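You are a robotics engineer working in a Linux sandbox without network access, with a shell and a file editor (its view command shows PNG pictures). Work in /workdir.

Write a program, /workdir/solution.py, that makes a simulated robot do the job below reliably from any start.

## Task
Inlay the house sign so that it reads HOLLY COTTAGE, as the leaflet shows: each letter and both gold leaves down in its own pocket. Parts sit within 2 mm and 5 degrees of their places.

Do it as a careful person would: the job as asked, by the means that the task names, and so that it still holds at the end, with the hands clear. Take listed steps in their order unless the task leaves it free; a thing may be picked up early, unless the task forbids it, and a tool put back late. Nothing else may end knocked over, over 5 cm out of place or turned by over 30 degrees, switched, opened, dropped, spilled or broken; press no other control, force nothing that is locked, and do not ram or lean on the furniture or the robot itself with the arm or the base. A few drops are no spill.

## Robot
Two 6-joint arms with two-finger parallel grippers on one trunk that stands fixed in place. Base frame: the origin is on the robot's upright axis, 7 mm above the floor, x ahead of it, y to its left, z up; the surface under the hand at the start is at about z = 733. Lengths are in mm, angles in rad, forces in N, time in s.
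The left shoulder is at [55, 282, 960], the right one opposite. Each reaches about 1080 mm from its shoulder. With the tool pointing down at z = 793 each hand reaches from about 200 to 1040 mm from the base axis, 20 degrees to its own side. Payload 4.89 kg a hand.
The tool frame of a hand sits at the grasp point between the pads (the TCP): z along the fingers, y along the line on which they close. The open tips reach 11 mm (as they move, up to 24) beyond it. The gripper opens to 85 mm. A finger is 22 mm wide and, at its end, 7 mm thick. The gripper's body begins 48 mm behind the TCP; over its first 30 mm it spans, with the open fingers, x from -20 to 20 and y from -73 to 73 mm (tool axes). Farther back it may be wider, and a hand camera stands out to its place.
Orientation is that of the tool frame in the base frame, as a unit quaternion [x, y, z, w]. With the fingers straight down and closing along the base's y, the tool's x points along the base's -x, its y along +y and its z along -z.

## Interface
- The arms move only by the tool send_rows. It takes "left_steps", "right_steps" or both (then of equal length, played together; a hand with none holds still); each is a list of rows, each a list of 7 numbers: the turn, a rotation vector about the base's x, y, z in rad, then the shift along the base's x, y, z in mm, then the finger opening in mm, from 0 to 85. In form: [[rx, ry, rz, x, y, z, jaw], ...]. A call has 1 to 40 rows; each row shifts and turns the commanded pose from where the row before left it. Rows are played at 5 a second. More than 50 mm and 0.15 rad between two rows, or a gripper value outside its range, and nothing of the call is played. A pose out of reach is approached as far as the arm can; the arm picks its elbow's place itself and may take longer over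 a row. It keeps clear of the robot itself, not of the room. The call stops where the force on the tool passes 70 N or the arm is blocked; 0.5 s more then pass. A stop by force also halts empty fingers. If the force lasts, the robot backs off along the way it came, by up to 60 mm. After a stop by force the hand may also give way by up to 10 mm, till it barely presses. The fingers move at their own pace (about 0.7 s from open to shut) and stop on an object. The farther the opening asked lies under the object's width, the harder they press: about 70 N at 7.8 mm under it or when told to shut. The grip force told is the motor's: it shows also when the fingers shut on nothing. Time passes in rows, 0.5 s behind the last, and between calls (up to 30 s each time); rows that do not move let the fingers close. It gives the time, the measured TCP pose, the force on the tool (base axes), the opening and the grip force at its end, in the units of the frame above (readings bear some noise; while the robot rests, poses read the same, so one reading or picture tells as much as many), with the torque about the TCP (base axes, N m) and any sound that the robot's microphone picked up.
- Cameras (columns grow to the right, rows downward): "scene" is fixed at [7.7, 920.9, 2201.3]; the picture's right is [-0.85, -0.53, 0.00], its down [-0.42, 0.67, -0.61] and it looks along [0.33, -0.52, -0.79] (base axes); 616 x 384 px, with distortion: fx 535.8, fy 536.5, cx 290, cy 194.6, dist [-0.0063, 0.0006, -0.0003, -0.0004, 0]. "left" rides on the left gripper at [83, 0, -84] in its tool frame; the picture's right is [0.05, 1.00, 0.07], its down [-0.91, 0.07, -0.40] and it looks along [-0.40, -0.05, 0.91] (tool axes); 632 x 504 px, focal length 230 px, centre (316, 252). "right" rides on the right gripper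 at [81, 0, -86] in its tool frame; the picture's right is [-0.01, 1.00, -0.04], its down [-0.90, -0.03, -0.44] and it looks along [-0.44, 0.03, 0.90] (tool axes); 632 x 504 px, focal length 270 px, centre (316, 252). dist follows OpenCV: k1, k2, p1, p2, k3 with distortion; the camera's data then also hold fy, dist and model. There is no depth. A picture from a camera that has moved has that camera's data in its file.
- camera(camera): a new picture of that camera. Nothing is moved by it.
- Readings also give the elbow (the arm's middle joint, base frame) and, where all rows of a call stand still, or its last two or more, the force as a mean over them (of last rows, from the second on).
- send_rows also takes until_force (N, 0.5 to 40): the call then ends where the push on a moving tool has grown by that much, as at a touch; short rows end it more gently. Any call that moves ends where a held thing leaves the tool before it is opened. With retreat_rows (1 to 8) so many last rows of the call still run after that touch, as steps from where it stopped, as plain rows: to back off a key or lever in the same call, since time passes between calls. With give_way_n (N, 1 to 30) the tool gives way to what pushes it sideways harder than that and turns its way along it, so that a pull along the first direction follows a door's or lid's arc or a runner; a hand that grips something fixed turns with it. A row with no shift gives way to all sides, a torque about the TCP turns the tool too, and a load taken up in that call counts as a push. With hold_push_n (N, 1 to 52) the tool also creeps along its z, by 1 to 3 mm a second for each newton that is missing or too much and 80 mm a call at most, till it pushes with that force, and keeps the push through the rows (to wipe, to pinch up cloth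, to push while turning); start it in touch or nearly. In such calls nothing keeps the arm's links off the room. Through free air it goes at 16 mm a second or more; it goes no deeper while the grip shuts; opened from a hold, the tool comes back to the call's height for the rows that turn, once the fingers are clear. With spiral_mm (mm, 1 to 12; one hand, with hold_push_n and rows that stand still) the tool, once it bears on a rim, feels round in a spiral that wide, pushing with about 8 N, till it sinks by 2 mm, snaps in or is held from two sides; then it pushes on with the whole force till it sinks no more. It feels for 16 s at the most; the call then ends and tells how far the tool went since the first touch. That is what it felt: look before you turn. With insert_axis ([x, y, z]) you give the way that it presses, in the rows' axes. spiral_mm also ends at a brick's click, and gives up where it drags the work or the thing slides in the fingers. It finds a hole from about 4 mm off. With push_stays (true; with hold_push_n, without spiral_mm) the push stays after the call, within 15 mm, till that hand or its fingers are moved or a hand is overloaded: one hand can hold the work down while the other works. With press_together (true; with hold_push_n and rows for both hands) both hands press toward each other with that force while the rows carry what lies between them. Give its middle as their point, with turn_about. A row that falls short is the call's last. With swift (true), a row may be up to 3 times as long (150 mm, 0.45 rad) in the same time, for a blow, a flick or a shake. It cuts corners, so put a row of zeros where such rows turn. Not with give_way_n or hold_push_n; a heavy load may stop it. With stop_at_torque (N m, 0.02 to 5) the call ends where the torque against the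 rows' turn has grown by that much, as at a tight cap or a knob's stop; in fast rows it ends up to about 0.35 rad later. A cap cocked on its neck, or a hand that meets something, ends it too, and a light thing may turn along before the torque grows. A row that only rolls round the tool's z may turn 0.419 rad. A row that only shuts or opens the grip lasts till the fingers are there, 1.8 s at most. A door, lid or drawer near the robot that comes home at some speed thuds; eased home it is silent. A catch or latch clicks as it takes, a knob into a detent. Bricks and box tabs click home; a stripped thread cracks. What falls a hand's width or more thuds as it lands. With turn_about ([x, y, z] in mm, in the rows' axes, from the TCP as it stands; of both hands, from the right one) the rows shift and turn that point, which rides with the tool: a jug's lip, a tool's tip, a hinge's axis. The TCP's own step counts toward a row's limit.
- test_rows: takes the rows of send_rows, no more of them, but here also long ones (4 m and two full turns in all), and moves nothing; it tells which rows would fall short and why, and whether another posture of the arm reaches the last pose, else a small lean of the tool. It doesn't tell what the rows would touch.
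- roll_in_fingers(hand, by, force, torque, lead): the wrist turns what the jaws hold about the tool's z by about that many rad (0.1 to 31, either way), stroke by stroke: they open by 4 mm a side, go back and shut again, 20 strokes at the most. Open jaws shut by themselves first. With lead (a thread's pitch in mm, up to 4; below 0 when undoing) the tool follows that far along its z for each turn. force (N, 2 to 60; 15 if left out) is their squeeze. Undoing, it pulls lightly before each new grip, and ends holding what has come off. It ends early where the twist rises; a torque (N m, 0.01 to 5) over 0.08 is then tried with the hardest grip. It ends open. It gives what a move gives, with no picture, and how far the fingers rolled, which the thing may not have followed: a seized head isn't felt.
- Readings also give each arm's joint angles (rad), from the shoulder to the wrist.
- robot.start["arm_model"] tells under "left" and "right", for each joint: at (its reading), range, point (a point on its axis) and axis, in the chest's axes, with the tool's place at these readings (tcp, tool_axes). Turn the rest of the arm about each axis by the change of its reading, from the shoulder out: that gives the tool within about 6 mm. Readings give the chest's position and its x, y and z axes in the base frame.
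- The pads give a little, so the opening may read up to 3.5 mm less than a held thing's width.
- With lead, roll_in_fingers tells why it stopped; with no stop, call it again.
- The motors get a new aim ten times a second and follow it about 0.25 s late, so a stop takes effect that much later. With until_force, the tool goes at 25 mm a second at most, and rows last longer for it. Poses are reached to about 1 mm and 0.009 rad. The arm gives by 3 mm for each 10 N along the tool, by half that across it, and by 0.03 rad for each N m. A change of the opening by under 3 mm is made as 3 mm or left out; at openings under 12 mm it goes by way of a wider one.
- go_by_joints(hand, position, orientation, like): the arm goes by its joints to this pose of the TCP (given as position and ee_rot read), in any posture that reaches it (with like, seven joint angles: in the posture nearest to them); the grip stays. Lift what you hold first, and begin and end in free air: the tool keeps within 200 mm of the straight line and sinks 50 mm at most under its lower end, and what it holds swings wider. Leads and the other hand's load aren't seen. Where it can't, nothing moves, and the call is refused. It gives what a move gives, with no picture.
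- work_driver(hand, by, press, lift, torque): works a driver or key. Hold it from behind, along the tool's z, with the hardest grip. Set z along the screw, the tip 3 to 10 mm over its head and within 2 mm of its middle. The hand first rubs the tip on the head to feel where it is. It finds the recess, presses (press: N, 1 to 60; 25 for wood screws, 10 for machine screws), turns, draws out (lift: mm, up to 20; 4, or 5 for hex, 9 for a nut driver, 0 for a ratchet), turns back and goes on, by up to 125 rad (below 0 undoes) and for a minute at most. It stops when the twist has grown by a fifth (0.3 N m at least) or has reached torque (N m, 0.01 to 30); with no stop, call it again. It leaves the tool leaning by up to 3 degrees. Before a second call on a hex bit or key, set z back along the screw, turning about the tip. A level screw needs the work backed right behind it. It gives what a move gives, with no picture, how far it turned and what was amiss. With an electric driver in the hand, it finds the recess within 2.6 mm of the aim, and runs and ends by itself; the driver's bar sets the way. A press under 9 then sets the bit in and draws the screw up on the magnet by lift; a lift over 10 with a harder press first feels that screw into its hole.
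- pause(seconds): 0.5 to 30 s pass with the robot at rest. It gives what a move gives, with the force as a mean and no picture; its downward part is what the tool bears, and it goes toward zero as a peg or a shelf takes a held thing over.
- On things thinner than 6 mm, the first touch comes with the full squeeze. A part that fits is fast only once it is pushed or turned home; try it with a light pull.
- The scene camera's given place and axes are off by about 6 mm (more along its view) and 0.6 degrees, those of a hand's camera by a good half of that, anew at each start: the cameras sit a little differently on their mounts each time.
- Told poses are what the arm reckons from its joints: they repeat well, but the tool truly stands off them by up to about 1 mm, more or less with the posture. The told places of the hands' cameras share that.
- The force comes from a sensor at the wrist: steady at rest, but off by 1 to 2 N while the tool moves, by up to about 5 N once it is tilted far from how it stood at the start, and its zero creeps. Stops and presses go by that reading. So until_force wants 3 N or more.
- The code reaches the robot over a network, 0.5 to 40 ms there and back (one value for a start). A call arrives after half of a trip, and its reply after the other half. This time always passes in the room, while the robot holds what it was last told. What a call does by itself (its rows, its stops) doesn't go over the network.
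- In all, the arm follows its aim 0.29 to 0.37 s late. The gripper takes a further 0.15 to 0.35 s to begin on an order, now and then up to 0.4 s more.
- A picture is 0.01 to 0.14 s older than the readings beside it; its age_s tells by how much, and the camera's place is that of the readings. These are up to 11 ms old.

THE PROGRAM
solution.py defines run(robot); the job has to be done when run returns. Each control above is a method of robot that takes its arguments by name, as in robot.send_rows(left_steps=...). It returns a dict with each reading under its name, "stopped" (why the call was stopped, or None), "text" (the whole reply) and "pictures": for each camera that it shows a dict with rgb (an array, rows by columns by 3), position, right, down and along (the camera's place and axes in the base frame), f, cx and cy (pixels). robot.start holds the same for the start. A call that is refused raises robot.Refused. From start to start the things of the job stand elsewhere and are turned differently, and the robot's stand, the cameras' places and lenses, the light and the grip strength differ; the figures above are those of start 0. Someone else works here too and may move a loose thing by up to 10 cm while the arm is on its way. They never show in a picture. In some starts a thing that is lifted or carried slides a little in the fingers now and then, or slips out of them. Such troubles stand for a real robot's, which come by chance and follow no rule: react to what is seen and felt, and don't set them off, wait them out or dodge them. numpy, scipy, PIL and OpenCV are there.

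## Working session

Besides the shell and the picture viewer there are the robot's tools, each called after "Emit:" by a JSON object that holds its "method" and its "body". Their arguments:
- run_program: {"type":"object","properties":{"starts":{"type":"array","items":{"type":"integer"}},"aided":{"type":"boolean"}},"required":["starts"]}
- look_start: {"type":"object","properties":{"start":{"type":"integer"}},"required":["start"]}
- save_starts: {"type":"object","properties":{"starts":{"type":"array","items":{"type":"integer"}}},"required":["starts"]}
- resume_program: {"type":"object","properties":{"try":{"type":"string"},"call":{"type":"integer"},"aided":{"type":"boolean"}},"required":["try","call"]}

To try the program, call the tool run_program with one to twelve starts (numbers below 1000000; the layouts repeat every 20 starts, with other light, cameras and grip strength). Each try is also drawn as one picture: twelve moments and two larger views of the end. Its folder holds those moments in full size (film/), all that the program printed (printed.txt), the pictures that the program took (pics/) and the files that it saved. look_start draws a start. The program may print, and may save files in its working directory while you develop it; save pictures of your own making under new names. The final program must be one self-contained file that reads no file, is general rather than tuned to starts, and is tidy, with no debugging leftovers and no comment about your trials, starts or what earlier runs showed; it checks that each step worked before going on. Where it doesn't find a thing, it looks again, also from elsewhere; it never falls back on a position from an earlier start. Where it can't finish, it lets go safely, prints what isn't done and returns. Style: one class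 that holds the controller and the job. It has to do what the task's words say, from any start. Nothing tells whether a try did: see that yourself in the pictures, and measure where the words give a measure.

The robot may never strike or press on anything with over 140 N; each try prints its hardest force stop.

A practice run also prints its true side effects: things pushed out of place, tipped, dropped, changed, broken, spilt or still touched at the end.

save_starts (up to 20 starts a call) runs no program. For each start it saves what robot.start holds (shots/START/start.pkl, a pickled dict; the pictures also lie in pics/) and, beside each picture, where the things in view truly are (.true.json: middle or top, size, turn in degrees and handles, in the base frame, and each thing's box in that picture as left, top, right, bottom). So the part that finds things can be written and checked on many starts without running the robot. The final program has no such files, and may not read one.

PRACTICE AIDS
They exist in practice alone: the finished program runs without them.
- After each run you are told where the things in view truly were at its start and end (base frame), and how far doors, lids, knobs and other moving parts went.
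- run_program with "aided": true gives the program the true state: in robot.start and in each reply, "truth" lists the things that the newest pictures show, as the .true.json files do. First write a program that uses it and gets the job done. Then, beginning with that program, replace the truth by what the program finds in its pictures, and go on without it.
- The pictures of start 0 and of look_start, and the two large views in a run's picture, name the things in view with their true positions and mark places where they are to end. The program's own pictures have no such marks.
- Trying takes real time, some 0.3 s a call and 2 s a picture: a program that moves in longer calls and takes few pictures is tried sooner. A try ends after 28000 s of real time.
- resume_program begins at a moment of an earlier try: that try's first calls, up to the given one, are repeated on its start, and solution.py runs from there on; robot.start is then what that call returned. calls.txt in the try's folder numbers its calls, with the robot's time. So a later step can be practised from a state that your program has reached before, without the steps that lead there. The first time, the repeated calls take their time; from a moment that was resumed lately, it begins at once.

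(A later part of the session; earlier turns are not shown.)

View /workdir/out/a.png

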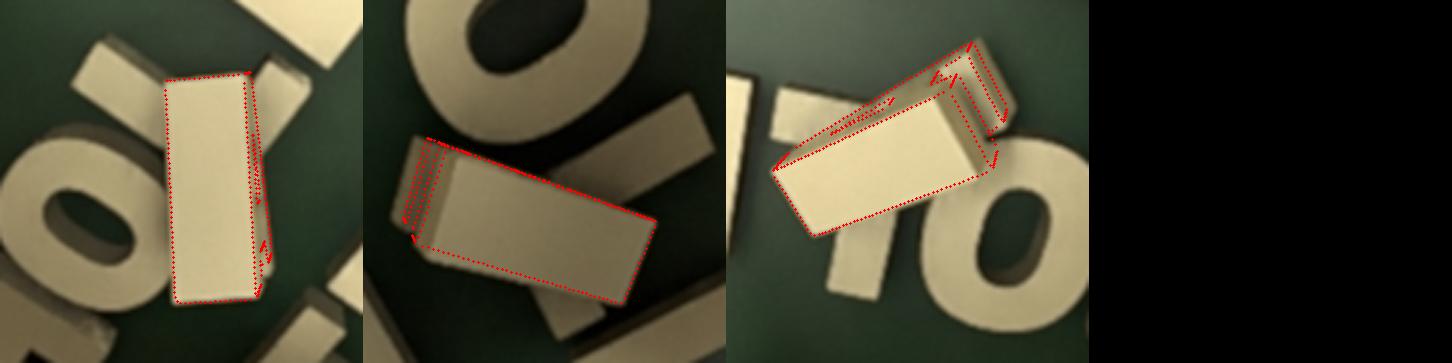

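```bash
cd /workdir && ls dev dev/bak && wc -l dev/p?_*.py && cat dev/p0_head.py
```

```text
dev:
L.py
V.py
ba.py
ba2.py
bak
dbg.py
e1.py
e2.py
e3.py
e4.py
e5.py
ed.py
exp1.py
explore_base.py
geo.py
leaf.py
list.py
mk.sh
model.py
outlines.txt
p0_head.py
p1_vision.py
p2_ctrl.py
p3_job.py
parts.py
poly.py
show.py
show_held.py
st.py
t_a.py
t_col.py
t_h.py
t_in.py
t_leaflet.py
t_lf.py
t_lo.py
t_map.py
t_plq.py
t_reach.py
t_sv.py
t_tb.py
truth.py
vis0.py

dev/bak:
p0_head.py
p1_vision.py
p2_ctrl.py
p3_job.py
  138 dev/p0_head.py
  795 dev/p1_vision.py
  395 dev/p2_ctrl.py
  360 dev/p3_job.py
 1688 total
"""Inlays the house sign HOLLY COTTAGE in the leaflet's order: top row, bottom row, leaves.

The hand cameras are calibrated on the plaque.  Each part is found by its outline and gripped by
its upper half.  Over the plaque, the held part and its pocket are measured in one picture, and
the part is then felt into the pocket.  Lengths are in mm, angles in rad, poses are 4 x 4
matrices; the frame of a part or of the plaque lies in the middle of its top face.
"""
from itertools import combinations, product
from types import SimpleNamespace

import cv2
import numpy as np
from numpy.lib.stride_tricks import sliding_window_view
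from numpy.linalg import inv, norm
from scipy.ndimage import gaussian_filter1d, maximum_filter
from scipy.optimize import least_squares
from scipy.spatial import cKDTree
from scipy.spatial.transform import Rotation

# The design of the sign for a plaque 360 mm long; the actual size is measured.
LEAF = "leaf"
OUTLINES = {
    "H": "-17.98,21.48 -17.98,-21.48 -6.38,-21.48 -6.38,-5.27 6.38,-5.27 6.38,-21.48 "
         "17.98,-21.48 17.98,21.48 6.38,21.48 6.38,5.92 -6.38,5.92 -6.38,21.48",
    "O": "-3.45,22.12 -7.88,21.06 -12.21,18.74 -14.46,16.53 -16.38,13.93 -17.63,11.44 "
         "-19.11,6.49 -19.58,-0.76 -19.17,-6.13 -17.32,-12.39 -14.57,-16.51 -11.34,-19.35 "
         "-7.57,-21.12 -3.81,-22.02 1.55,-22.25 5.61,-21.67 9.54,-20.24 12.52,-18.36 "
         "14.99,-15.94 17.07,-12.54 18.36,-9.32 19.41,-3.6 19.54,0.4 19.08,6.15 18.15,9.88 "
         "16.81,13.16 14.81,16.14 12.46,18.47 8.85,20.61 5.03,21.85 1.11,22.24 | -0.9,11.92 "
         "2.34,11.45 4.49,10.26 6.42,8 7.61,3.75 7.58,-3.02 6.81,-7.3 4.91,-10.07 2,-11.67 "
         "-1.9,-11.66 -4.71,-10.2 -6.71,-7.32 -7.54,-3.76 -7.48,4.21 -6.51,7.89 -4.33,10.62",
    "L": "-15.05,21.48 -15.05,-21.48 15.05,-21.48 15.05,-10.41 -3.47,-10.41 -3.47,21.48",
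    "Y": "-19.96,21.48 -5.65,-5 -5.65,-21.48 5.93,-21.48 5.93,-4.84 20.03,21.48 7.42,21.48 "
         "0.34,6.98 -6.71,21.48",
    "C": "-3.09,22.07 -6.38,21.25 -9.37,20.05 -13.44,16.68 -15.9,12.65 -17.24,8.74 -18.03,3.59 "
         "-18.01,-4.54 -16.93,-9.44 -15.55,-13.33 -13.64,-16.21 -11.3,-18.66 -7.94,-20.7 "
         "-4.61,-21.71 -0.92,-22.28 4.33,-22.01 7.55,-21.23 10.05,-20.13 12.49,-18.54 "
         "14.57,-16.36 16.31,-13.4 17.77,-8.18 18.01,-4.09 7.42,-4.15 6.9,-7.23 5.47,-9.93 "
         "2.38,-11.79 -1.49,-11.71 -4.2,-9.73 -5.94,-5.24 -6.29,0.75 -6.06,4.56 -5.31,7.68 "
         "-3.69,10.44 -1.2,11.55 1.81,11.72 4.18,10.64 5.91,8.6 7.16,3.74 17.92,3.94 17.64,8.08 "
         "16.78,11.86 15.44,14.77 14.13,16.56 10.71,19.81 6.98,21.43 4.59,22.02 0.91,22.28",
    "T": "-17.57,21.48 -17.57,10.35 -5.82,10.35 -5.82,-21.48 5.82,-21.48 5.82,10.35 17.57,10.35 "
         "17.57,21.48",
    "A": "-6.78,21.48 -19.91,-21.48 -8.03,-21.48 -6.55,-15.52 6.05,-15.52 7.69,-21.48 "
         "19.91,-21.48 6.75,21.48 | -0.18,9.99 3.53,-5.67 -3.92,-5.67",
    "G": "-12.06,18.41 -14.87,15.5 -16.91,12.07 -18.38,7.32 -19,2.95 -19.16,-1.34 -18.35,-8.53 "
         "-16.85,-12.99 -15.08,-16.17 -12.61,-18.73 -10.47,-20.17 -7.86,-21.34 -3.8,-22.18 "
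         "0.73,-22.24 3.89,-21.72 7.33,-20.58 11.84,-17.63 12.96,-21.53 18.87,-21.39 18.92,2.25 "
         "-0.3,2.4 -0.17,-6.33 8.44,-6.5 6.37,-9.78 3.68,-11.67 -0.32,-11.84 -3.21,-10.95 "
         "-5.9,-8.38 -7.18,-4.32 -7.26,3.42 -6.53,7.05 -4.95,9.61 -2.37,11.33 1.3,11.95 "
         "4.45,11.16 6.51,9.5 8.4,5.87 19.1,5.96 18.4,10.48 17.1,13.76 15.32,16.32 13.19,18.38 "
         "10.63,19.94 7.39,21.29 2.77,22.23 -3.82,21.96 -8.54,20.48",
    "E": "-15.82,21.48 -15.82,-21.48 15.82,-21.48 15.82,-11.22 -4.14,-11.22 -4.14,-4.71 "
         "12.57,-4.71 12.57,5.22 -4.14,5.22 -4.14,11.18 15.37,11.18 15.37,21.48",
    LEAF: "23.2,0.5 19.24,2.41 15.23,6.26 12.71,11.27 8.07,10.73 3.91,11.6 0.5,13.65 -0.75,13.65 "
          "-4.36,11.57 -8.42,10.72 -13.1,11.28 -14.92,6.54 -18.17,2.75 -21.9,0.45 -21.9,-0.45 "
          "-18.17,-2.75 -14.92,-6.54 -13.1,-11.28 -8.42,-10.72 -4.36,-11.57 -0.75,-13.65 "
          "0.5,-13.65 3.91,-11.6 8.07,-10.73 12.71,-11.27 15.23,-6.26 19.24,-2.41 23.2,-0.5",
}
STEPS = [
    [("H", -79.76, 28.89, 0), ("O", -36.02, 28.88, 0), ("L", 4.91, 28.9, 0),
     ("L", 41.34, 28.9, 0), ("Y", 77.69, 28.91, 0)],
    [("C", -125.81, -46.19, 0), ("O", -82.02, -46.2, 0), ("T", -38.65, -46.14, 0),
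     ("T", 2.9, -46.14, 0), ("A", 41.76, -46.14, 0), ("G", 86.94, -46.14, 0),
     ("E", 127.99, -46.15, 0)],
    [(LEAF, -132.22, 28.97, 140), (LEAF, 132.06, 29.0, 40)],
]
PART_THICKNESS = 16.07
PLAQUE_THICKNESS = 23.6
POCKET_DEPTH = 5.3
POCKET_PLAY = 0.38
GOLD_LINE_WIDTH = 2.9
PLAQUE_MARGIN = 8.2
BETWEEN_ROWS = -8.6
LEAFLET_WIDTH, LEAFLET_HEIGHT, LEAFLET_LEAN = 410.0, 300.0, 0.55

# Ways to hold a part: turn of the closing line from the part's y in degrees, shift across that
# line, and how much less secure the hold is than the best one.
GRASPS = {
    "H": [(0, 0, 0), (90, 0, 0), (90, 9, 1), (90, -9, 1)],
    "O": [(0, 0, 0), (90, 0, 0), (0, 5, 1), (0, -5, 1), (90, 5, 1), (90, -5, 1),
          (20, 0, 4), (-20, 0, 4), (45, 0, 4), (-45, 0, 4), (70, 0, 4), (-70, 0, 4)],
    "L": [(0, -6, 0), (0, -11, 1), (0, 0, 1), (90, -13, 2), (90, -19, 3), (90, 8, 3)],
    "Y": [(0, 0, 0), (90, -21, 4), (90, 15, 6)],
    "C": [(0, 0, 0), (0, 5, 1), (0, -5, 1), (90, 0, 1), (45, 0, 4), (-45, 0, 4)],
    "T": [(0, 0, 0), (0, 6, 1), (0, -6, 1), (90, 13, 2), (90, 19, 3), (90, -8, 3)],
    "A": [(0, 0, 0), (90, -15, 6), (90, 0, 7)],
    "G": [(0, 0, 0), (0, 5, 1), (0, -5, 1), (90, 0, 1), (90, -5, 2), (45, 0, 5), (-45, 0, 4)],
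    "E": [(0, 0, 0), (0, 7, 1), (0, -7, 1), (90, 13, 2), (90, -13, 2)],
    LEAF: [(11, 0, 0), (-11, 0, 0), (48, 0, 4), (-48, 0, 4), (90, 0, 6)],
}
# The tool may lean about the closing line, in degrees, to reach a far part.
LEANS = (0, 8, -8, 16, -16, 26, -26, 35, -35)
NEARLY_SYMMETRIC = ("H", LEAF)
ONE_SIDED = ("L", "G")
# Bounds of the faces' hues, counted from the hue of the bare wood in the pockets.
CREAM = ((-0.42, 0.1), (-0.09, 0.7))
GOLD = ((-0.2, -3.0), (0.25, -0.27))

TEMPLATE_STEP, TEMPLATE_HALF = 1.5, 20
CHART_LOW, CHART_HIGH, CHART_STEP = np.array([250, -801]), np.array([1249, 801]), 3.0
ROUGH_TABLE_HEIGHT = 738.0
# Where to look for parts: ahead of the plaque's middle and to either side of it.
SURVEY_PLACES = ((-160, 330), (70, 310))
SEARCH_PLACES = ((-50, 420), (-60, 230), (130, 400), (-240, 380), (-240, 140), (0, 70),
                 (130, 220), (-130, 580), (70, 580))

# How far a fit may stray from its guess: along x, y, z and about x, y, z.
LYING = (20, 20, 4, 0.08, 0.08, 0.5)
COCKED = (20, 20, 6, 0.3, 0.3, 0.5)
LEVEL = (20, 20, 4, 0.001, 0.001, 0.5)
IN_PLANE = (5, 5, 0.02, 0.001, 0.001, 0.2)
PLAQUE_NEARBY = (5, 5, 0.3, 0.0005, 0.0005, 0.03)
PLAQUE_ANYWHERE = (30, 30, 30, 0.03, 0.03, 0.1)

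DOWN = np.diag([-1.0, 1.0, -1.0, 1.0])
HALF_TURN = np.diag([-1.0, -1.0, 1.0, 1.0])
OPEN = 85.0
VIEWING_JAW = 72.0
SQUEEZE = 10.0
FINGER_WIDTH, FINGER_THICKNESS = 22.0, 7.5
# Points on a finger: how far behind its tip and how far outside its pad.
FINGER_PROFILE = ((0, 0), (0, 4), (0, 7.5), (8, 0), (8, 7.5), (16, 0), (16, 7.5), (24, 0), (24, 16),
                  (30, 12), (30, 28), (40, 32), (62, 42), (85, 52))
TIPS_OVER_PLAQUE = 2.2
WRIST_RANGE = 2.93
TRAVEL_HEIGHT = 60.0
HOVER_HEIGHT = 28.0
ARM_GIVE = 0.45
# Where a part is tried, counted from its pocket: across and along the closing line, and the turn.
TRIAL_OFFSETS = ((0, 0, 0), (0.7, 0, 0), (-0.7, 0, 0), (0, 0.6, 0), (0, -0.6, 0), (0, 0, 0.02),
                 (0, 0, -0.02), (0.7, 0.6, 0), (-0.7, 0.6, 0), (-0.7, -0.6, 0), (0.7, -0.6, 0),
                 (1.4, 0, 0), (-1.4, 0, 0))
# Balls (x, y, z, radius) round the gripper's body, its camera and the wrist, and round the open
# fingers and a held part as well.
BODY_BALLS = np.array([(0, 0, -120, 48), (83, 0, -95, 38), (0, 0, -240, 65)])
HAND_BALLS = np.vstack([BODY_BALLS, [(0, 55, -45, 24), (0, -55, -45, 24), (0, 45, 5, 14),
                                     (0, -45, 5, 14), (0, 0, 20, 28)]])
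```

```bash
cd /workdir && sed -n 1,480p dev/p1_vision.py
```

```text
# ---------------------------------------------------------------------------------- geometry

def pose(place=(0, 0, 0), turn=(0, 0, 0)):
    result = np.eye(4)
    result[:3, :3] = cv2.Rodrigues(np.array(turn, float))[0]
    result[:3, 3] = place
    return result


def flat(place, yaw):
    return pose(place, (0, 0, yaw))


def apply(frame, points):
    return np.asarray(points) @ frame[:3, :3].T + frame[:3, 3]


def raised(frame, height):
    return pose((0, 0, height)) @ frame


def at_height(frame, z):
    return raised(frame, z - frame[2, 3])


def levelled(frame):
    return flat(frame[:3, 3], yaw_of(frame))


def yaw_of(frame):
    return np.arctan2(frame[1, 0] - frame[0, 1], frame[0, 0] + frame[1, 1])


def tilt_of(frame):
    return np.arccos(min(1.0, abs(frame[2, 2])))


def wrap(angle):
    return (angle + np.pi) % (2 * np.pi) - np.pi


def offset(a, b):
    """Shift and turn that lead from pose a to pose b, in the axes of a."""
    step = inv(a) @ b
    return np.r_[step[:3, 3], Rotation.from_matrix(step[:3, :3]).as_rotvec()]


def distance(a, b):
    return norm(a[:2, 3] - b[:2, 3])


def in_space(xy, z=0.0):
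    return np.concatenate([xy, np.full(xy.shape[:-1] + (1,), z)], -1)


def grid(low, high, step):
    return np.stack(np.meshgrid(np.arange(low[0], high[0] + step / 2, step),
                                np.arange(low[1], high[1] + step / 2, step)), -1)


def sides(ring):
    """Directions, lengths and outward normals of a polygon's sides."""
    along = np.roll(ring, -1, 0) - ring
    length = norm(along, axis=1)
    along = along / length[:, None]
    return along, length, np.c_[along[:, 1], -along[:, 0]]


def widened(ring, by):
    after = sides(ring)[2]
    before = np.roll(after, 1, 0)
    return ring + by * (after + before) / (1 + (after * before).sum(1))[:, None]


def along_outline(rings, step, trim=1.0):
    """Evenly spaced points of an outline with their normals, leaving out sharp corners."""
    points, normals = [], []
    for ring in rings:
        along, length, outward = sides(ring)
        run = np.r_[0, np.cumsum(length)]
        at = np.linspace(0, run[-1], int(run[-1] / step), endpoint=False) + step / 2
        sharp = (along * np.roll(along, 1, 0)).sum(1) < 0.75
        at = at[(abs(at[:, None] - run[np.r_[sharp, sharp[0]]]) >= trim).all(1)]
        side = np.searchsorted(run, at) - 1
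        points.append(ring[side] + along[side] * (at - run[side])[:, None])
        normals.append(outward[side])
    return in_space(np.concatenate(points)), in_space(np.concatenate(normals))


def filled(rings, shape):
    """Mask of polygons that are given in pixels."""
    rings = [np.round(np.clip(ring, -1e4, 1e4) * 16).astype(np.int32) for ring in rings]
    return cv2.fillPoly(np.zeros(shape, np.uint8), rings, 1, shift=4)


def part_shape(kind, scale):
    rings = [np.array([pair.split(",") for pair in ring.split()], float) * scale
             for ring in OUTLINES[kind].split("|")]
    points, normals = along_outline(rings, 1.0)
    solid = filled([(ring + 30) * 2 for ring in rings], (121, 121))
    face, area = (grid((-30, -30), (30, 30), 1.5)[mask[::3, ::3] > 0]
                  for mask in (cv2.erode(solid, np.ones((11, 11))), solid))
    thickness = PART_THICKNESS * scale
    return SimpleNamespace(kind=kind, scale=scale, thickness=thickness, rings=rings, solid=solid,
                           points=points, normals=normals, rim=along_outline(rings[:1], 0.5, 0)[0],
                           face=in_space(face),
                           body=np.vstack([in_space(area, z) for z in np.linspace(0, -thickness, 9)]))


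def covers(shape, points):
    """Which points of a two-dimensional array lie within a part's outline."""
    return sample(shape.solid, (points[..., :2] + 30) * 2) > 0


def plaque_shape(scale):
    x = np.linspace(171.9, -171.9, 61)
    line = np.vstack([[(-171.9, -87.17), (171.9, -87.17)], np.c_[x, 86.96 - 8.037e-4 * x * x]])
    pockets = []
    for step, row in enumerate(STEPS):
        for kind, x, y, degrees in row:
            place = flat((x * scale, y * scale, 0), np.radians(degrees))
            shape = part_shape(kind, scale)
            rings = [apply(place, in_space(widened(ring, POCKET_PLAY * scale)))[:, :2]
                     for ring in shape.rings]
            pockets.append(SimpleNamespace(kind=kind, step=step, pose=place, shape=shape,
                                           rings=rings, filled=False))
    return SimpleNamespace(scale=scale, pockets=pockets, line=along_outline([line * scale], 3, 6),
                           rim=widened(line, PLAQUE_MARGIN) * scale,
                           edges=along_outline([r for p in pockets for r in p.rings], 2, 1.5))


def tip_length(jaw):
    """How far the fingertips reach beyond the TCP at this opening."""
    return np.sqrt(57.15 ** 2 - (jaw / 2 - 5.5) ** 2) - 32.4


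def laid_down(shape, tool, tilt):
    """Pose of a held part on a table at the origin, with its face tilted by so much from up."""
    hanging = DOWN @ inv(tool)
    axis = np.cross(hanging[:3, 2], (0, 0, 1))
    turn = (np.arctan2(norm(axis), hanging[2, 2]) - tilt) * axis / (norm(axis) + 1e-9)
    attitude = pose(turn=turn) @ hanging
    body = apply(attitude, shape.body)
    return pose(-np.r_[body[:, :2].mean(0), body[:, 2].min()]) @ attitude


def both_ways(shape, tips, stance, width, cost, tilt):
    """A grasp with the camera on either side; stance leads from the fingertips up the fingers."""
    tools = [tips @ stance @ pose((0, 0, tip_length(width))) @ way
             for way in (DOWN, DOWN @ HALF_TURN)]
    rest = laid_down(shape, tools[0], tilt)
    return [SimpleNamespace(tool=tool, tips=tips, width=width, cost=cost, rest=rest)
            for tool in tools]


def rim_grasps(shape, depth, leans, from_back=False):
    """The ways to hold a part by its rim, each with the tool's pose in the part's frame."""
    grasps = []
    for degrees, shift, cost in GRASPS[shape.kind]:
        line = flat((0, 0, 0), np.radians(degrees)) @ pose((shift * shape.scale, 0, 0))
        if from_back:
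            line = line @ pose((0, 0, -shape.thickness), (0, np.pi, 0))
        rim = apply(inv(line), shape.rim)
        between = rim[abs(rim[:, 0]) < FINGER_WIDTH / 2, 1]
        width = np.ptp(between)
        tips = line @ pose((0, between.min() + width / 2, -depth))
        for lean in np.radians(leans):
            corner = FINGER_WIDTH / 2 * np.sin(lean)
            stance = pose((-corner, 0, abs(corner)), (0, lean, 0))
            if not from_back:
                grasps += both_ways(shape, tips, stance, width, cost + 18 * abs(lean), 0)
            elif abs(lean) > np.pi / 4:
                grasps += both_ways(shape, tips, stance, width, cost + 20, np.pi / 2)
            else:
                grasps += both_ways(shape, tips, stance, width, cost + 70, np.pi)
    return grasps


def face_grasps(shape):
    """The ways to hold a part by its two faces, from where it can be tipped over face up."""
    grasps = []
    for angle in np.radians(np.arange(0, 360, 15)):
        line = flat((0, 0, -shape.thickness / 2), angle) @ pose(turn=(np.pi / 2, 0, 0))
        across, _, up = apply(inv(line), shape.body).T
        level = max(up.max() - 14, up.min() + 17)
        shifts = np.arange(-20, 21)
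        share = (abs(across[up > level, None] - shifts) < FINGER_WIDTH / 2 - 2).sum(0) / len(up)
        best = np.argmax(share - 0.001 * abs(shifts - across.mean()))
        grasps += both_ways(shape, line @ pose((shifts[best], 0, level)), np.eye(4),
                            shape.thickness, 4 + 1 / (share[best] + 0.01), np.pi / 4)
    return grasps


def inlaying_grasps(shape):
    """Grasps that leave the lower part free to go into the pocket."""
    return rim_grasps(shape, shape.thickness - POCKET_DEPTH * shape.scale - TIPS_OVER_PLAQUE, LEANS)


def righting_grasps(shape):
    """Grasps for a part in any attitude: a part on its face is first stood on its edge."""
    half, deep = shape.thickness / 2, shape.thickness - 3.5
    return (rim_grasps(shape, half, LEANS) + face_grasps(shape)
            + rim_grasps(shape, deep, (55, -55), True) + rim_grasps(shape, half, (0, 25, -25), True))


def finger_points(jaw):
    """Points on the fingers and their links at this opening, in the tool's frame."""
    return np.array([(x, side * (jaw / 2 + out), tip_length(jaw) - back)
                     for x in np.linspace(-1, 1, 7) * FINGER_WIDTH / 2
                     for side in (1, -1) for back, out in FINGER_PROFILE])


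def finger_room(place, grasp, obstacles):
    """The play that the more hemmed-in finger has beside a part at this place."""
    near = apply(inv(place @ grasp.tips), obstacles)
    in_line = (abs(near[:, 0]) < FINGER_WIDTH / 2 + 1.5) & (near[:, 2] > -1.5)
    beside = abs(near[in_line, 1]) - grasp.width / 2
    return np.min(beside[beside > -1], initial=np.inf) - FINGER_THICKNESS


# ---------------------------------------------------------------------------------- pictures

def told_pose(picture):
    result = pose(picture["position"])
    axes = np.stack([picture["right"], picture["down"], picture["along"]], 1)
    result[:3, :3] = Rotation.from_matrix(axes).as_matrix()
    return result


def make_view(picture, correction=np.eye(4), tool=None, jaw=0.0):
    told = told_pose(picture)
    return SimpleNamespace(rgb=picture["rgb"].astype(np.float32), told=told, tool=tool, jaw=jaw,
                           pose=told @ correction, f=picture["f"],
                           centre=np.array([picture["cx"], picture["cy"]]) - 0.5)


def project(view, points):
    seen = (points - view.pose[:3, 3]) @ view.pose[:3, :3]
    return seen[..., :2] / np.maximum(seen[..., 2:], 1) * view.f + view.centre


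def unproject(view, pixels, z):
    rays = in_space((pixels - view.centre) / view.f, 1.0) @ view.pose[:3, :3].T
    return view.pose[:3, 3] + rays * ((z - view.pose[2, 3]) / np.minimum(rays[..., 2:], -1e-3))


def sample(image, pixels):
    return cv2.remap(image, pixels.astype(np.float32), None, cv2.INTER_LINEAR,
                     borderMode=cv2.BORDER_REPLICATE)


def hues(colours):
    """Logarithms of red and of blue over green."""
    colours = np.log(colours + 3)
    return colours[..., ::2] - colours[..., 1:2]


def hue_at(view, points):
    return np.median(hues(sample(view.rgb, project(view, points)[None])[0]), 0)


def suits(kind, hue):
    """Whether hues, counted from that of the wood in the pockets, are those of such a part."""
    low, high = GOLD if kind == LEAF else CREAM
    return ((low < hue) & (hue < high)).all(-1)


def along_sight(view, frame, rise):
    """Shifts a frame along the line of sight till it has risen by so much."""
    ray = frame[:3, 3] - view.pose[:3, 3]
    return pose(ray * rise / ray[2]) @ frame


def in_sight(view, points):
    """Which points are inside the picture and not behind the camera's own gripper."""
    pixels = project(view, points)
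    free = ((pixels > 4) & (pixels < np.array(view.rgb.shape[1::-1]) - 5)).all(-1)
    if view.tool is None:
        return free
    eye = apply(inv(view.tool), view.pose[:3, 3])
    rays = apply(inv(view.tool), points) - eye
    for x in (13, 0, -13):
        share = (x - eye[0]) / np.minimum(rays[..., 0], -1e-6)
        aside = abs(eye[1] + share * rays[..., 1]) - view.jaw / 2
        behind = tip_length(view.jaw) - eye[2] - share * rays[..., 2]
        finger = (behind > -2) & (aside > -2.5) & (aside < 10 + 0.5 * behind)
        free &= ~((share < 1) & (finger | (behind > 38)))
    return free


def silhouettes(view, parts, margin):
    """Mask of the pixels that these parts may cover."""
    mask = np.zeros(view.rgb.shape[:2], np.uint8)
    for part in parts:
        top = in_space(part.shape.rings[0])
        corners = apply(part.pose, np.vstack([top, top - (0, 0, part.shape.thickness)]))
        hull = cv2.convexHull(project(view, corners).astype(np.float32))[:, 0]
        mask |= filled([hull], mask.shape)
    return cv2.dilate(mask, np.ones((2 * margin + 1,) * 2, np.uint8))


def tangents(normals):
    return np.cross((0, 0, 1), normals)


def cross_sections(view, frame, points, directions, steps):
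    """Pixels and picture normals of points on edges, and the colours across the edges."""
    pixels = project(view, apply(frame, points))
    along = project(view, apply(frame, points + 0.1 * directions)) - pixels
    along /= norm(along, axis=1)[:, None] + 1e-12
    across = np.c_[-along[:, 1], along[:, 0]]
    line = pixels[:, None] + across[:, None] * steps[:, None]
    colours = sum(sample(view.rgb, line + along[:, None] * k) for k in (-0.8, 0, 0.8)) / 3
    return pixels, across, colours


def slope(sections):
    return 2 * gaussian_filter1d(sections, 1.2, axis=1, order=1, mode="nearest")


def nearest_peaks(response, steps, reach, ample):
    """Place and weight of the clear peak nearest to the middle of each cross section."""
    response = np.maximum(response, 0)
    peak = (response >= np.roll(response, 1, 1)) & (response > np.roll(response, -1, 1))
    weight = (peak & (abs(steps) <= reach)) * response / (response + ample)
    best = (weight * np.exp(-0.5 * (steps / reach) ** 2)).argmax(1).clip(1, len(steps) - 2)
    rows = np.arange(len(best))
    a, b, c = (response[rows, best + k] for k in (-1, 0, 1))
    place = steps[best] + np.clip(0.25 * (a - c) / np.minimum(a - 2 * b + c, -1e-9), -1, 1)
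    return place, weight[rows, best]


def align(frame, sightings, prior, spread, tolerance, swell=1e-3):
    """Moves a frame till its outline points lie on the edges found for them.

    A sighting is (view, points, edge pixels, edge normals, weights).  The frame is held to the
    prior pose within spread; the whole outline may look wider or thinner by about swell pixels.
    """
    spread = np.r_[spread, swell] * 2
    grown = 0.0
    for _ in range(3):
        slopes, misses = [], []
        for view, points, edges, across, _ in sightings:
            to_camera = inv(view.pose) @ frame
            seen = apply(to_camera, points)
            depth = np.maximum(seen[:, 2:], 1)
            ray = seen[:, :2] / depth
            pull = np.c_[across, -(across * ray).sum(1)] * view.f / depth @ to_camera[:3, :3]
            slopes.append(np.c_[pull, np.cross(points, pull), np.ones(len(points))])
            misses.append(((ray * view.f + view.centre - edges) * across).sum(1) + grown)
        miss = np.concatenate(misses)
        weight = np.concatenate([s[4] for s in sightings]) / (1 + (miss / tolerance) ** 2)
        system = np.vstack([np.vstack(slopes) * weight[:, None], np.diag(1 / spread)])
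        wanted = np.r_[miss * weight, np.r_[offset(prior, frame), grown] / spread]
        step = -np.linalg.solve(system.T @ system, system.T @ wanted)
        frame, grown = frame @ pose(step[:3], step[3:6]), grown + step[6]
    return frame, miss


# ---------------------------------------------------------------------------------- the plaque

def fit_plaque(view, plaque, guess, spread, reaches=(6, 4, 2.5, 1.5), covered=()):
    """Pose of the plaque from its gold line and open pockets, and the share of them found."""
    cover = silhouettes(view, covered, 4)

    def usable(points, normals):
        world = apply(frame, points)
        keep = in_sight(view, world) & (sample(cover, project(view, world)[None])[0] == 0)
        return points[keep], normals[keep]

    frame = guess
    for reach in reaches:
        steps = np.arange(-reach - 3, reach + 3.1, 0.5)
        (line, outward), (rims, normals) = usable(*plaque.line), usable(*plaque.edges)
        if len(line) < 10:
            return guess, 0.0
        half, along = outward * GOLD_LINE_WIDTH * plaque.scale / 2, tangents(outward)
        pixels, across, middle = cross_sections(view, frame, line, along, steps)
        rise, fall = (slope(cross_sections(view, frame, line + side, along, steps)[2][..., 0])
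                      for side in (-half, half))
        ridge = np.sqrt(rise.clip(0) * (-fall).clip(0)) / (middle[..., 0].mean(1)[:, None] + 10)
        place, weight = nearest_peaks(ridge, steps, reach, 0.1)
        sightings = [(view, line, pixels + across * place[:, None], across, weight)]
        if len(rims):
            pixels, across, colours = cross_sections(view, frame, rims, tangents(normals), steps)
            red, green = colours[..., 0], colours[..., 1]
            wood = np.percentile(green / (red + 1), 25)
            paint = (green - wood * red) / (green.mean(1)[:, None] + 10)
            place, weight = nearest_peaks(slope(paint), steps, reach, 0.05)
            sightings.append((view, rims, pixels + across * place[:, None], across, 0.6 * weight))
        frame, miss = align(frame, sightings, guess, spread, 0.45 * reach)
    found = (abs(miss) < 0.8) & (np.concatenate([s[4] for s in sightings]) > 0.2)
    return frame, found.mean()


def find_plaque(view, z, scales):
    """Searches a whole picture for the plaque near height z: (quality, pose, scale)."""
    step, half = 4.0, 54
    ground = in_space(grid((100, -750), (1250, 750), step), z)

    def pattern(image):
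        return cv2.GaussianBlur(image, (0, 0), 0.8) - cv2.GaussianBlur(image, (0, 0), 4)

    colours = sample(cv2.GaussianBlur(view.rgb, (0, 0), 0.8), project(view, ground))
    green = (colours[..., 1] - colours[..., 0]) / (colours[..., 1] + colours[..., 0] + 30)
    picture = (np.tanh(pattern(green) / 0.04) * in_sight(view, ground)).astype(np.float32)
    matches = []
    for scale in scales:
        plaque = plaque_shape(scale)
        rings = [plaque.rim] + [ring for pocket in plaque.pockets for ring in pocket.rings]
        for yaw in np.radians(np.arange(0, 360, 4)):
            turn = flat((0, 0, 0), yaw)[:2, :2]
            mask = filled([ring @ turn.T / step + half for ring in rings], (2 * half + 1,) * 2)
            template = pattern(mask.astype(np.float32))
            _, score, _, (x, y) = cv2.minMaxLoc(cv2.matchTemplate(picture, template, cv2.TM_CCORR))
            matches.append((score / norm(template), flat(ground[y + half, x + half], yaw), plaque))
    fits = []
    for _, guess, plaque in sorted(matches, key=lambda match: -match[0])[:3]:
        frame, quality = fit_plaque(view, plaque, guess, (50, 50, 50, 0.01, 0.01, 1),
                                    (9, 6, 6, 4, 2.5, 1.5))
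        fits.append((quality, frame, plaque.scale))
    return max(fits, key=lambda fit: fit[0])


def adjust_camera(sightings, guess, level=None):
    """Makes sightings of the plaque agree with each other and with its felt height.

    Gives the correction of the camera's told pose, the plaque's pose, the factor on its size,
    and the misfit that is left, as a multiple of the usual scatter.
    """
    def misses(x):
        rows = [x[:6] / (3, 3, 6, 0.007, 0.007, 0.007), [(x[8] - (level or x[8])) / 0.05]]
        for told, seen in filter(None, sightings):
            resized = pose(seen[:3, 3] * (x[10] - 1)) @ seen
            rows.append(offset(flat(x[6:9], x[9]), told @ pose(x[:3], x[3:6]) @ resized)
                        / (0.2, 0.2, 0.2, 0.001, 0.001, 0.001))
        return np.concatenate(rows)

    fit = least_squares(misses, np.r_[np.zeros(6), guess[:3, 3], yaw_of(guess), 1], x_scale="jac")
    x = fit.x
    return pose(x[:3], x[3:6]), flat(x[6:9], x[9]), x[10], np.sqrt(np.mean(fit.fun ** 2))


# ---------------------------------------------------------------------------------- the parts

def unhidden(shape, eye, points):
    """Which points on a part's surface the part itself doesn't hide from an eye in its frame."""
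    rays = (eye - points) / norm(eye - points, axis=1)[:, None]
    passed = points + rays * np.arange(2.5, 50, 2.5)[:, None, None]
    between_faces = abs(passed[..., 2] + shape.thickness / 2) < shape.thickness / 2
    return ~(covers(shape, passed) & between_faces).any(0)


def all_edges(shape, eye):
    """Points and directions of all edges of a part that show from an eye in its frame."""
    points = [shape.points, shape.points - (0, 0, shape.thickness)]
    directions = [tangents(shape.normals)] * 2
    for ring in shape.rings:
        along, _, outward = sides(ring)
        facing = ((eye[:2] - ring) * outward).sum(1) > 0
        sharp = (along * np.roll(along, 1, 0)).sum(1) < 0.75
        corners = ring[sharp | (facing != np.roll(facing, 1))]
        for z in np.arange(1, shape.thickness - 1):
            points.append(in_space(corners, -z))
            directions.append(in_space(0 * corners, 1.0))
    points, directions = np.vstack(points), np.vstack(directions)
    showing = unhidden(shape, eye, points)
    return points[showing], directions[showing]


def clear_edges(view, shape, frame, state):
    """Points and directions of the edges to go by for a part that is lying, held or tumbled."""
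    eye = apply(inv(frame), view.pose[:3, 3])
    if state == "tumbled":
        return all_edges(shape, eye)
    top, base, along = shape.points, shape.points - (0, 0, shape.thickness), tangents(shape.normals)
    pixels, across, _ = cross_sections(view, frame, top, along, np.zeros(1))
    wall = ((project(view, apply(frame, base)) - pixels) * across).sum(1)
```

```bash
cd /workdir && sed -n 480,800p dev/p1_vision.py
```

```text
    wall = ((project(view, apply(frame, base)) - pixels) * across).sum(1)
    # A side wall that shows as a thin strip blurs both of its edges.
    clear = (wall < 0.3) | (wall > 3.5)
    low = (wall > 3.5) & (state == "held" and unhidden(shape, eye, base))
    return np.vstack([top[clear], base[low]]), np.vstack([along[clear], along[low]])


def fit_part(views, shape, guess, spread, reaches=(4, 3, 2, 1.5), state="lying"):
    """Fits a part's outline to one or more pictures."""
    frame = guess
    for reach in reaches:
        steps = np.arange(-reach - 3, reach + 3.1, 0.5)
        sightings = []
        for view in views:
            points, directions = clear_edges(view, shape, frame, state)
            pixels, across, colours = cross_sections(view, frame, points, directions, steps)
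            keep = in_sight(view, apply(frame, points)) | (state == "held")
            bright = colours.mean(2).max(1)[:, None] + 10
            place, weight = nearest_peaks(norm(slope(colours), axis=2) / bright, steps, reach, 0.1)
            edges = pixels + across * place[:, None]
            sightings.append((view, points[keep], edges[keep], across[keep], weight[keep]))
        frame, miss = align(frame, sightings, guess, spread, 0.35 * reach,
                            swell=1e-3 if state == "tumbled" else 0.15)
    weight = np.concatenate([s[4] for s in sightings])
    found = np.exp(-0.5 * (miss / 0.5) ** 2) * np.minimum(1, weight / 0.35)
    quality = found.sum() / max(len(found), 0.5 * len(views) * len(shape.points))
    return SimpleNamespace(kind=shape.kind, shape=shape, pose=frame, quality=quality, views=views,
                           examiner=None, tumbled=state == "tumbled")


def fit_held_part(view, shape, expected):
    """Fits the part between the fingers, which may have slid along the pads."""
    fits = [fit_part([view], shape, expected, IN_PLANE, (3, 2, 1.5), "held")]
    for ahead, down in product(np.arange(-10, 10.1, 2), (0, 3, 6)):
        guess = pose(ahead * view.tool[:3, 0] * (1, 1, 0) - (0, 0, down)) @ expected
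        fit = fit_part([view], shape, guess, IN_PLANE, (3, 2, 1.5), "held")
        moved = norm(project(view, fit.pose[:3, 3]) - project(view, fits[0].pose[:3, 3])) > 2
        if moved and fit.quality > fits[0].quality + 0.1:
            fits.append(fit)
    return max(fits, key=lambda fit: fit.quality)


def splat(places, values):
    """Spreads values at places, given in mm, over a template."""
    at = places[:, :2] / TEMPLATE_STEP + TEMPLATE_HALF
    columns, lines = (np.clip(1 - abs(at[:, k, None] - np.arange(2 * TEMPLATE_HALF + 1)), 0, 1)
                      for k in (0, 1))
    return (lines.T * values) @ columns


def edge_template(points, directions, blank):
    """A pattern that asks for edges at some points and for none at others."""
    angle = 2 * np.arctan2(directions[:, 1], directions[:, 0])
    layers = [splat(points, -np.cos(angle)), splat(points, -np.sin(angle)), splat(blank, -0.5)]
    return (np.ravel(layers) / len(points)).astype(np.float32)


def edge_field(colours):
    """Direction, as cosine and sine of twice the angle, and presence of edges in a picture."""
    top = np.log(colours + 25)
    gx, gy = cv2.Scharr(top, -1, 1, 0) / 32, cv2.Scharr(top, -1, 0, 1) / 32
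    xx, yy, xy = (gx * gx).sum(2), (gy * gy).sum(2), (gx * gy).sum(2)
    return np.stack([xx - yy, 2 * xy, xx + yy]) / (xx + yy + 0.05 ** 2)


def template_matches(view, surface, patterns, least, most):
    """Compares patterns with a picture that is laid on a grid of points.

    Gives, for each of the best places, the score of each pattern and the point where it is reached.
    """
    pixels_per_step = TEMPLATE_STEP * view.f / (view.pose[2, 3] - surface[..., 2].mean())
    smooth = cv2.GaussianBlur(view.rgb, (0, 0), max(0.5, 0.3 * pixels_per_step))
    visible = in_sight(view, surface)
    field = edge_field(sample(smooth, project(view, surface))) * visible
    middle = (len(surface) - 1) / 2
    inner = norm(np.indices(visible.shape) - middle, axis=0) < middle - TEMPLATE_HALF - 1
    cells = np.argwhere(visible & inner & (cv2.blur(field[2], (25, 25)) > 0.12))
    windows = sliding_window_view(field, (3,) + (2 * TEMPLATE_HALF + 1,) * 2)[0]

    def scores_at(chunk):
        patches = windows[chunk[:, 0] - TEMPLATE_HALF, chunk[:, 1] - TEMPLATE_HALF]
        return patches.reshape(len(chunk), -1) @ patterns.T

    best = np.zeros(visible.shape, np.float32)
    for first in range(0, len(cells), 2000):
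        chunk = cells[first:first + 2000]
        best[chunk[:, 0], chunk[:, 1]] = scores_at(chunk).max(1)
    peaks = np.argwhere((best == maximum_filter(best, 7)) & (best > least))
    for peak in sorted(peaks, key=lambda cell: -best[tuple(cell)])[:most]:
        near = cells[abs(cells - peak).max(1) <= 3]
        scores = scores_at(near)
        yield scores.max(0), surface[tuple(near[scores.argmax(0)].T)]


def part_templates(shapes):
    """Edge patterns of all shapes lying flat at all turns, as rows of one matrix."""
    rows, labels = [], []
    for shape in shapes:
        for yaw in np.radians(np.arange(0, 180 if shape.kind == "O" else 360, 7.5)):
            rows.append(edge_template(*(apply(flat((0, 0, 0), yaw), vectors) for vectors in
                                        (shape.points, tangents(shape.normals), shape.face))))
            labels.append((shape, yaw))
    return np.array(rows), labels


def find_parts(view, templates, centre, radius):
    """Fits of all that looks like a flat part within a radius of a point and about as high."""
    patterns, labels = templates
    extent = radius + TEMPLATE_HALF * TEMPLATE_STEP
    ground = in_space(grid(centre[:2] - extent, centre[:2] + extent, TEMPLATE_STEP), centre[2])
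    reach = 1.5 + TEMPLATE_STEP * view.f // (view.pose[2, 3] - centre[2])
    fits = []
    for scores, places in template_matches(view, ground, patterns, 0.3, 70):
        tried = []
        for index in np.argsort(-scores)[:12]:
            shape, yaw = labels[index]
            if scores[index] < max(0.3, 0.8 * scores.max()) or len(tried) == 4:
                break
            if any(shape is other and abs(wrap(yaw - turn)) < 0.5 for other, turn in tried):
                continue
            tried.append((shape, yaw))
            fit = fit_part([view], shape, flat(places[index], yaw), LYING, (reach, 2, 1.5, 1.5))
            fit.match = scores[index]
            fits.append(fit)
    return [fit for fit in fits if fit.quality > 0.8]


def attitude_templates(shape):
    """Edge patterns of a part seen from above in all attitudes, and the attitudes."""
    rows, attitudes = [], []
    for polar in np.radians(np.arange(0, 181, 15)):
        for azimuth in np.linspace(0, 2 * np.pi, 1 + int(25 * np.sin(polar)), endpoint=False):
            tipped = (pose(turn=polar * flat((0, 0, 0), azimuth)[:3, 0])
                      @ pose((0, 0, shape.thickness / 2)))
            points, directions = all_edges(shape, apply(inv(tipped), (0, 0, 220)))
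            for yaw in np.radians(np.arange(0, 360, 10)):
                attitude = flat((0, 0, 0), yaw) @ tipped
                rows.append(edge_template(apply(attitude, points),
                                          directions @ attitude[:3, :3].T, points[:0]))
                attitudes.append(attitude)
    return np.array(rows), attitudes


def evidence(view, kind, wood):
    """For each pixel, the direction of an edge there and whether it has the part's colour."""
    smooth = cv2.GaussianBlur(view.rgb, (0, 0), 1.0)
    return np.dstack([*edge_field(smooth)[:2], suits(kind, hues(smooth) - wood)])


def support(view, shape, frame, shifts):
    """How well a picture bears out a part's edges, and its colour, at these shifts of its pose."""
    points, directions = all_edges(shape, apply(inv(frame), view.pose[:3, 3]))
    x, y = cross_sections(view, frame, points, directions, np.zeros(1))[1].T
    edges, inside = (sample(view.evidence, project(view, apply(frame, group) + shifts[:, None]))
                     for group in (points, shape.body[::19]))
    seen = in_sight(view, frame[:3, 3] + shifts)
    return seen * np.stack([(edges[..., 0] * (x * x - y * y) + edges[..., 1] * 2 * x * y).mean(1),
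                            inside[..., 2].mean(1) - 1])


def attitude_guesses(view, others, shape, templates, centre, radius, possible):
    """Poses that one picture suggests near a point, rated and set at a distance by the others."""
    def facing(direction, start):
        return pose(turn=Rotation.align_vectors([direction], [start[:3, 2]])[0].as_rotvec()) @ start

    patterns, attitudes = templates
    eye = view.pose[:3, 3]
    axes = facing(eye - centre, np.eye(4))
    extent = radius + TEMPLATE_HALF * TEMPLATE_STEP
    # On a stereographic grid each part shows as it does to a camera that is aimed straight at it.
    chart = grid((-extent, -extent), (extent, extent), TEMPLATE_STEP) / norm(eye - centre)
    rays = apply(axes, np.dstack([chart, (chart ** 2).sum(-1) / 4 - 1]))
    ground = eye + rays * (centre[2] - eye[2]) / np.minimum(rays[..., 2:], -0.05)
    for scores, places in template_matches(view, ground, patterns, 0.2, 150):
        for index in np.argsort(-scores)[:12]:
            ray = (eye - places[index]) / (eye[2] - centre[2])
            frame = pose(places[index]) @ facing(ray, axes) @ attitudes[index]
            shifts = np.arange(-28, 28.1, 2)[:, None] * ray
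            shifts = shifts[possible(apply(frame, shape.body[::19]) + shifts[:, None])]
            if len(shifts):
                rating = sum(support(other, shape, frame, shifts) for other in [view, *others])
                rating = (1, 0.6) @ rating
                yield rating.max(), pose(shifts[rating.argmax()]) @ frame


def find_tumbled(views, shape, centre, radius, wood, possible):
    """The best fit of a part in any attitude near a point; the first picture is from above."""
    def best_fits(sources, place, within):
        guesses = [guess for view in sources for guess in attitude_guesses(
            view, [other for other in views if other is not view], shape, templates, place, within,
            possible)]
        for _, guess in sorted(guesses, key=lambda guess: -guess[0])[:30]:
            fit = fit_part(views, shape, guess, COCKED, (5, 4, 3, 2, 1.5), "tumbled")
            if possible(apply(fit.pose, shape.body[None, ::19])):
                fit.quality += 0.5 * np.mean([support(view, shape, fit.pose, np.zeros((1, 3)))[1]
                                              for view in views])
                yield fit

    templates = attitude_templates(shape)
    for view in views:
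        view.evidence = evidence(view, shape.kind, wood)
    fits, places = list(best_fits(views[:1], centre, radius)), []
    for fit in sorted(fits, key=lambda fit: -fit.quality):
        place = middle_of(fit)
        if len(places) < 3 and all(norm(place - other) > 25 for other in places):
            places.append(place)
            fits += best_fits(views[1:], place, 18)
    FITS[:] = sorted(fits, key=lambda fit: -fit.quality)  #DBG
    return max(fits, key=lambda fit: fit.quality, default=None)


def middle_of(part):
    return apply(part.pose, (0, 0, -part.shape.thickness / 2))


def relief(centre, floor, slabs, parts):
    """Height of the scene near a point, as a function of a two-dimensional array of points."""
    half = 250
    corner = centre[:2] - half
    heights = np.full((2 * half, 2 * half), floor, np.float32)
    for ring, top in slabs:
        heights[filled([ring - corner], heights.shape) > 0] = max(top, floor)
    for part in parts:
        body = apply(part.pose, part.shape.body)
        x, y = np.clip(np.round(body[:, :2] - corner), 0, 2 * half - 1).astype(int).T
        np.maximum.at(heights, (y, x), body[:, 2])
    heights = cv2.dilate(heights, np.ones((3, 3)))
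    return lambda points: sample(heights, points[..., :2] - corner)


def overlap(a, b):
    """Whether two fits claim the same space, so that only one of them can be a part."""
    if distance(a.pose, b.pose) > 50:
        return False
    face = apply(inv(a.pose) @ b.pose, b.shape.face)
    hull = cv2.convexHull(a.shape.rings[0].astype(np.float32))[:, 0]
    inside = sample(filled([(hull + 30) * 2], a.shape.solid.shape), (face[None, :, :2] + 30) * 2)
    return inside.mean() > 0.2


def distinct(fits):
    """The best of each group of fits that claim the same space."""
    parts = []
    for fit in sorted(fits, key=lambda fit: -fit.quality - 0.5 * fit.match):
        if not any(overlap(part, fit) for part in parts):
            parts.append(fit)
    return parts


# ---------------------------------------------------------------------------------- the table

def table_colour(view, plaque_rim, z):
    """Logarithm of the table's colour round the plaque, or None if it isn't in view."""
    ring = np.vstack([along_outline([widened(plaque_rim, by)], 5)[0] for by in (30, 45)])
    ring = (ring + (0, 0, z))[in_sight(view, ring + (0, 0, z))]
    if len(ring) < 100:
        return None
    colours = np.log(sample(view.rgb, project(view, ring)[None])[0] + 10)
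    low, high = np.percentile(colours.sum(1), (45, 75))
    return np.median(colours[(colours.sum(1) >= low) & (colours.sum(1) <= high)], 0)


def bare_table(view, ground, colour):
    """Mask over a grid on the table of where a picture shows it bare."""
    top = np.log(sample(cv2.GaussianBlur(view.rgb, (0, 0), 1.2), project(view, ground)) + 10)
    light = (top - colour).mean(2)
    tint = cv2.blur(top - colour - light[..., None], (3, 3))
    rough = abs(top - cv2.GaussianBlur(top, (0, 0), 2)).max(2)
    return (abs(light) < 0.6) & (abs(tint).max(2) < 0.12) & (rough < 0.06)


def triangulate(views):
    """Points in space of the features that two of these pictures have in common."""
    sift, matcher, features, points = cv2.SIFT_create(contrastThreshold=0.025), cv2.BFMatcher(), [], []
    for view in views:
        keys, looks = sift.detectAndCompute(view.rgb[..., 0].astype(np.uint8), None)
        if len(keys) > 10:
            pixels = np.array([key.pt for key in keys])
            rays = in_space((pixels - view.centre) / view.f, 1.0) @ view.pose[:3, :3].T
            features.append((view.pose[:3, 3], rays / norm(rays, axis=1)[:, None], looks))
    for (eye, rays, looks), (other_eye, other_rays, other_looks) in combinations(features, 2):
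        pairs = np.array([(match.queryIdx, match.trainIdx, match.distance < 280)
                          for best in matcher.knnMatch(looks, other_looks, 2) for match in best])
        a, b, base = rays[pairs[:, 0]], other_rays[pairs[:, 1]], other_eye - eye
        cosine = (a * b).sum(1)
        depth = (a @ base - cosine * (b @ base)) / (1.000001 - cosine ** 2)
        met = eye + a * depth[:, None]
        miss = norm(np.cross(met - other_eye, b), axis=1)
        points.append(met[(pairs[:, 2] > 0) & (miss < 2.5) & (cosine < 0.99) & (depth > 100)])
    return np.vstack(points + [np.zeros((0, 3))])


def find_leaflet(views, table_height):
    """The leaning leaflet from its print: the middle of its foot, x leading away, and half its width."""
    points = triangulate(views) - (0, 0, table_height)
    points = points[(points[:, 2] > 40) & (points[:, 2] < LEAFLET_HEIGHT) & (points[:, 0] > 400)]
    best, yaw = np.zeros(len(points), bool), 0
    for turn in np.radians(np.arange(-60, 60, 1)):
        depth = points @ (np.cos(turn), np.sin(turn), -LEAFLET_LEAN)
        counts, edges = np.histogram(depth, np.arange(0, 1400, 2))
        on_sheet = abs(depth - edges[gaussian_filter1d(counts * 1.0, 2).argmax()]) < 7
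        if on_sheet.sum() > best.sum():
            best, yaw = on_sheet, turn
    if best.sum() < 40:
        return None
    behind, aside, up = apply(flat((0, 0, 0), -yaw), points[best]).T
    right, left = np.sort(aside)[[2, -3]]
    foot = (np.median(behind - LEAFLET_LEAN * up), (left + right) / 2, table_height)
    return SimpleNamespace(pose=flat((0, 0, 0), yaw) @ pose(foot), half=(left - right) / 2)


def leaflet_gaps(leaflet, points, border):
    """How far points are from the leaflet, taken to be wider than its print by a border."""
    behind, aside, up = apply(inv(leaflet.pose), points).T
    before = (LEAFLET_LEAN * up - behind) / np.hypot(1, LEAFLET_LEAN)
    return np.max([before, abs(aside) - leaflet.half - border, up - LEAFLET_HEIGHT], 0)
```

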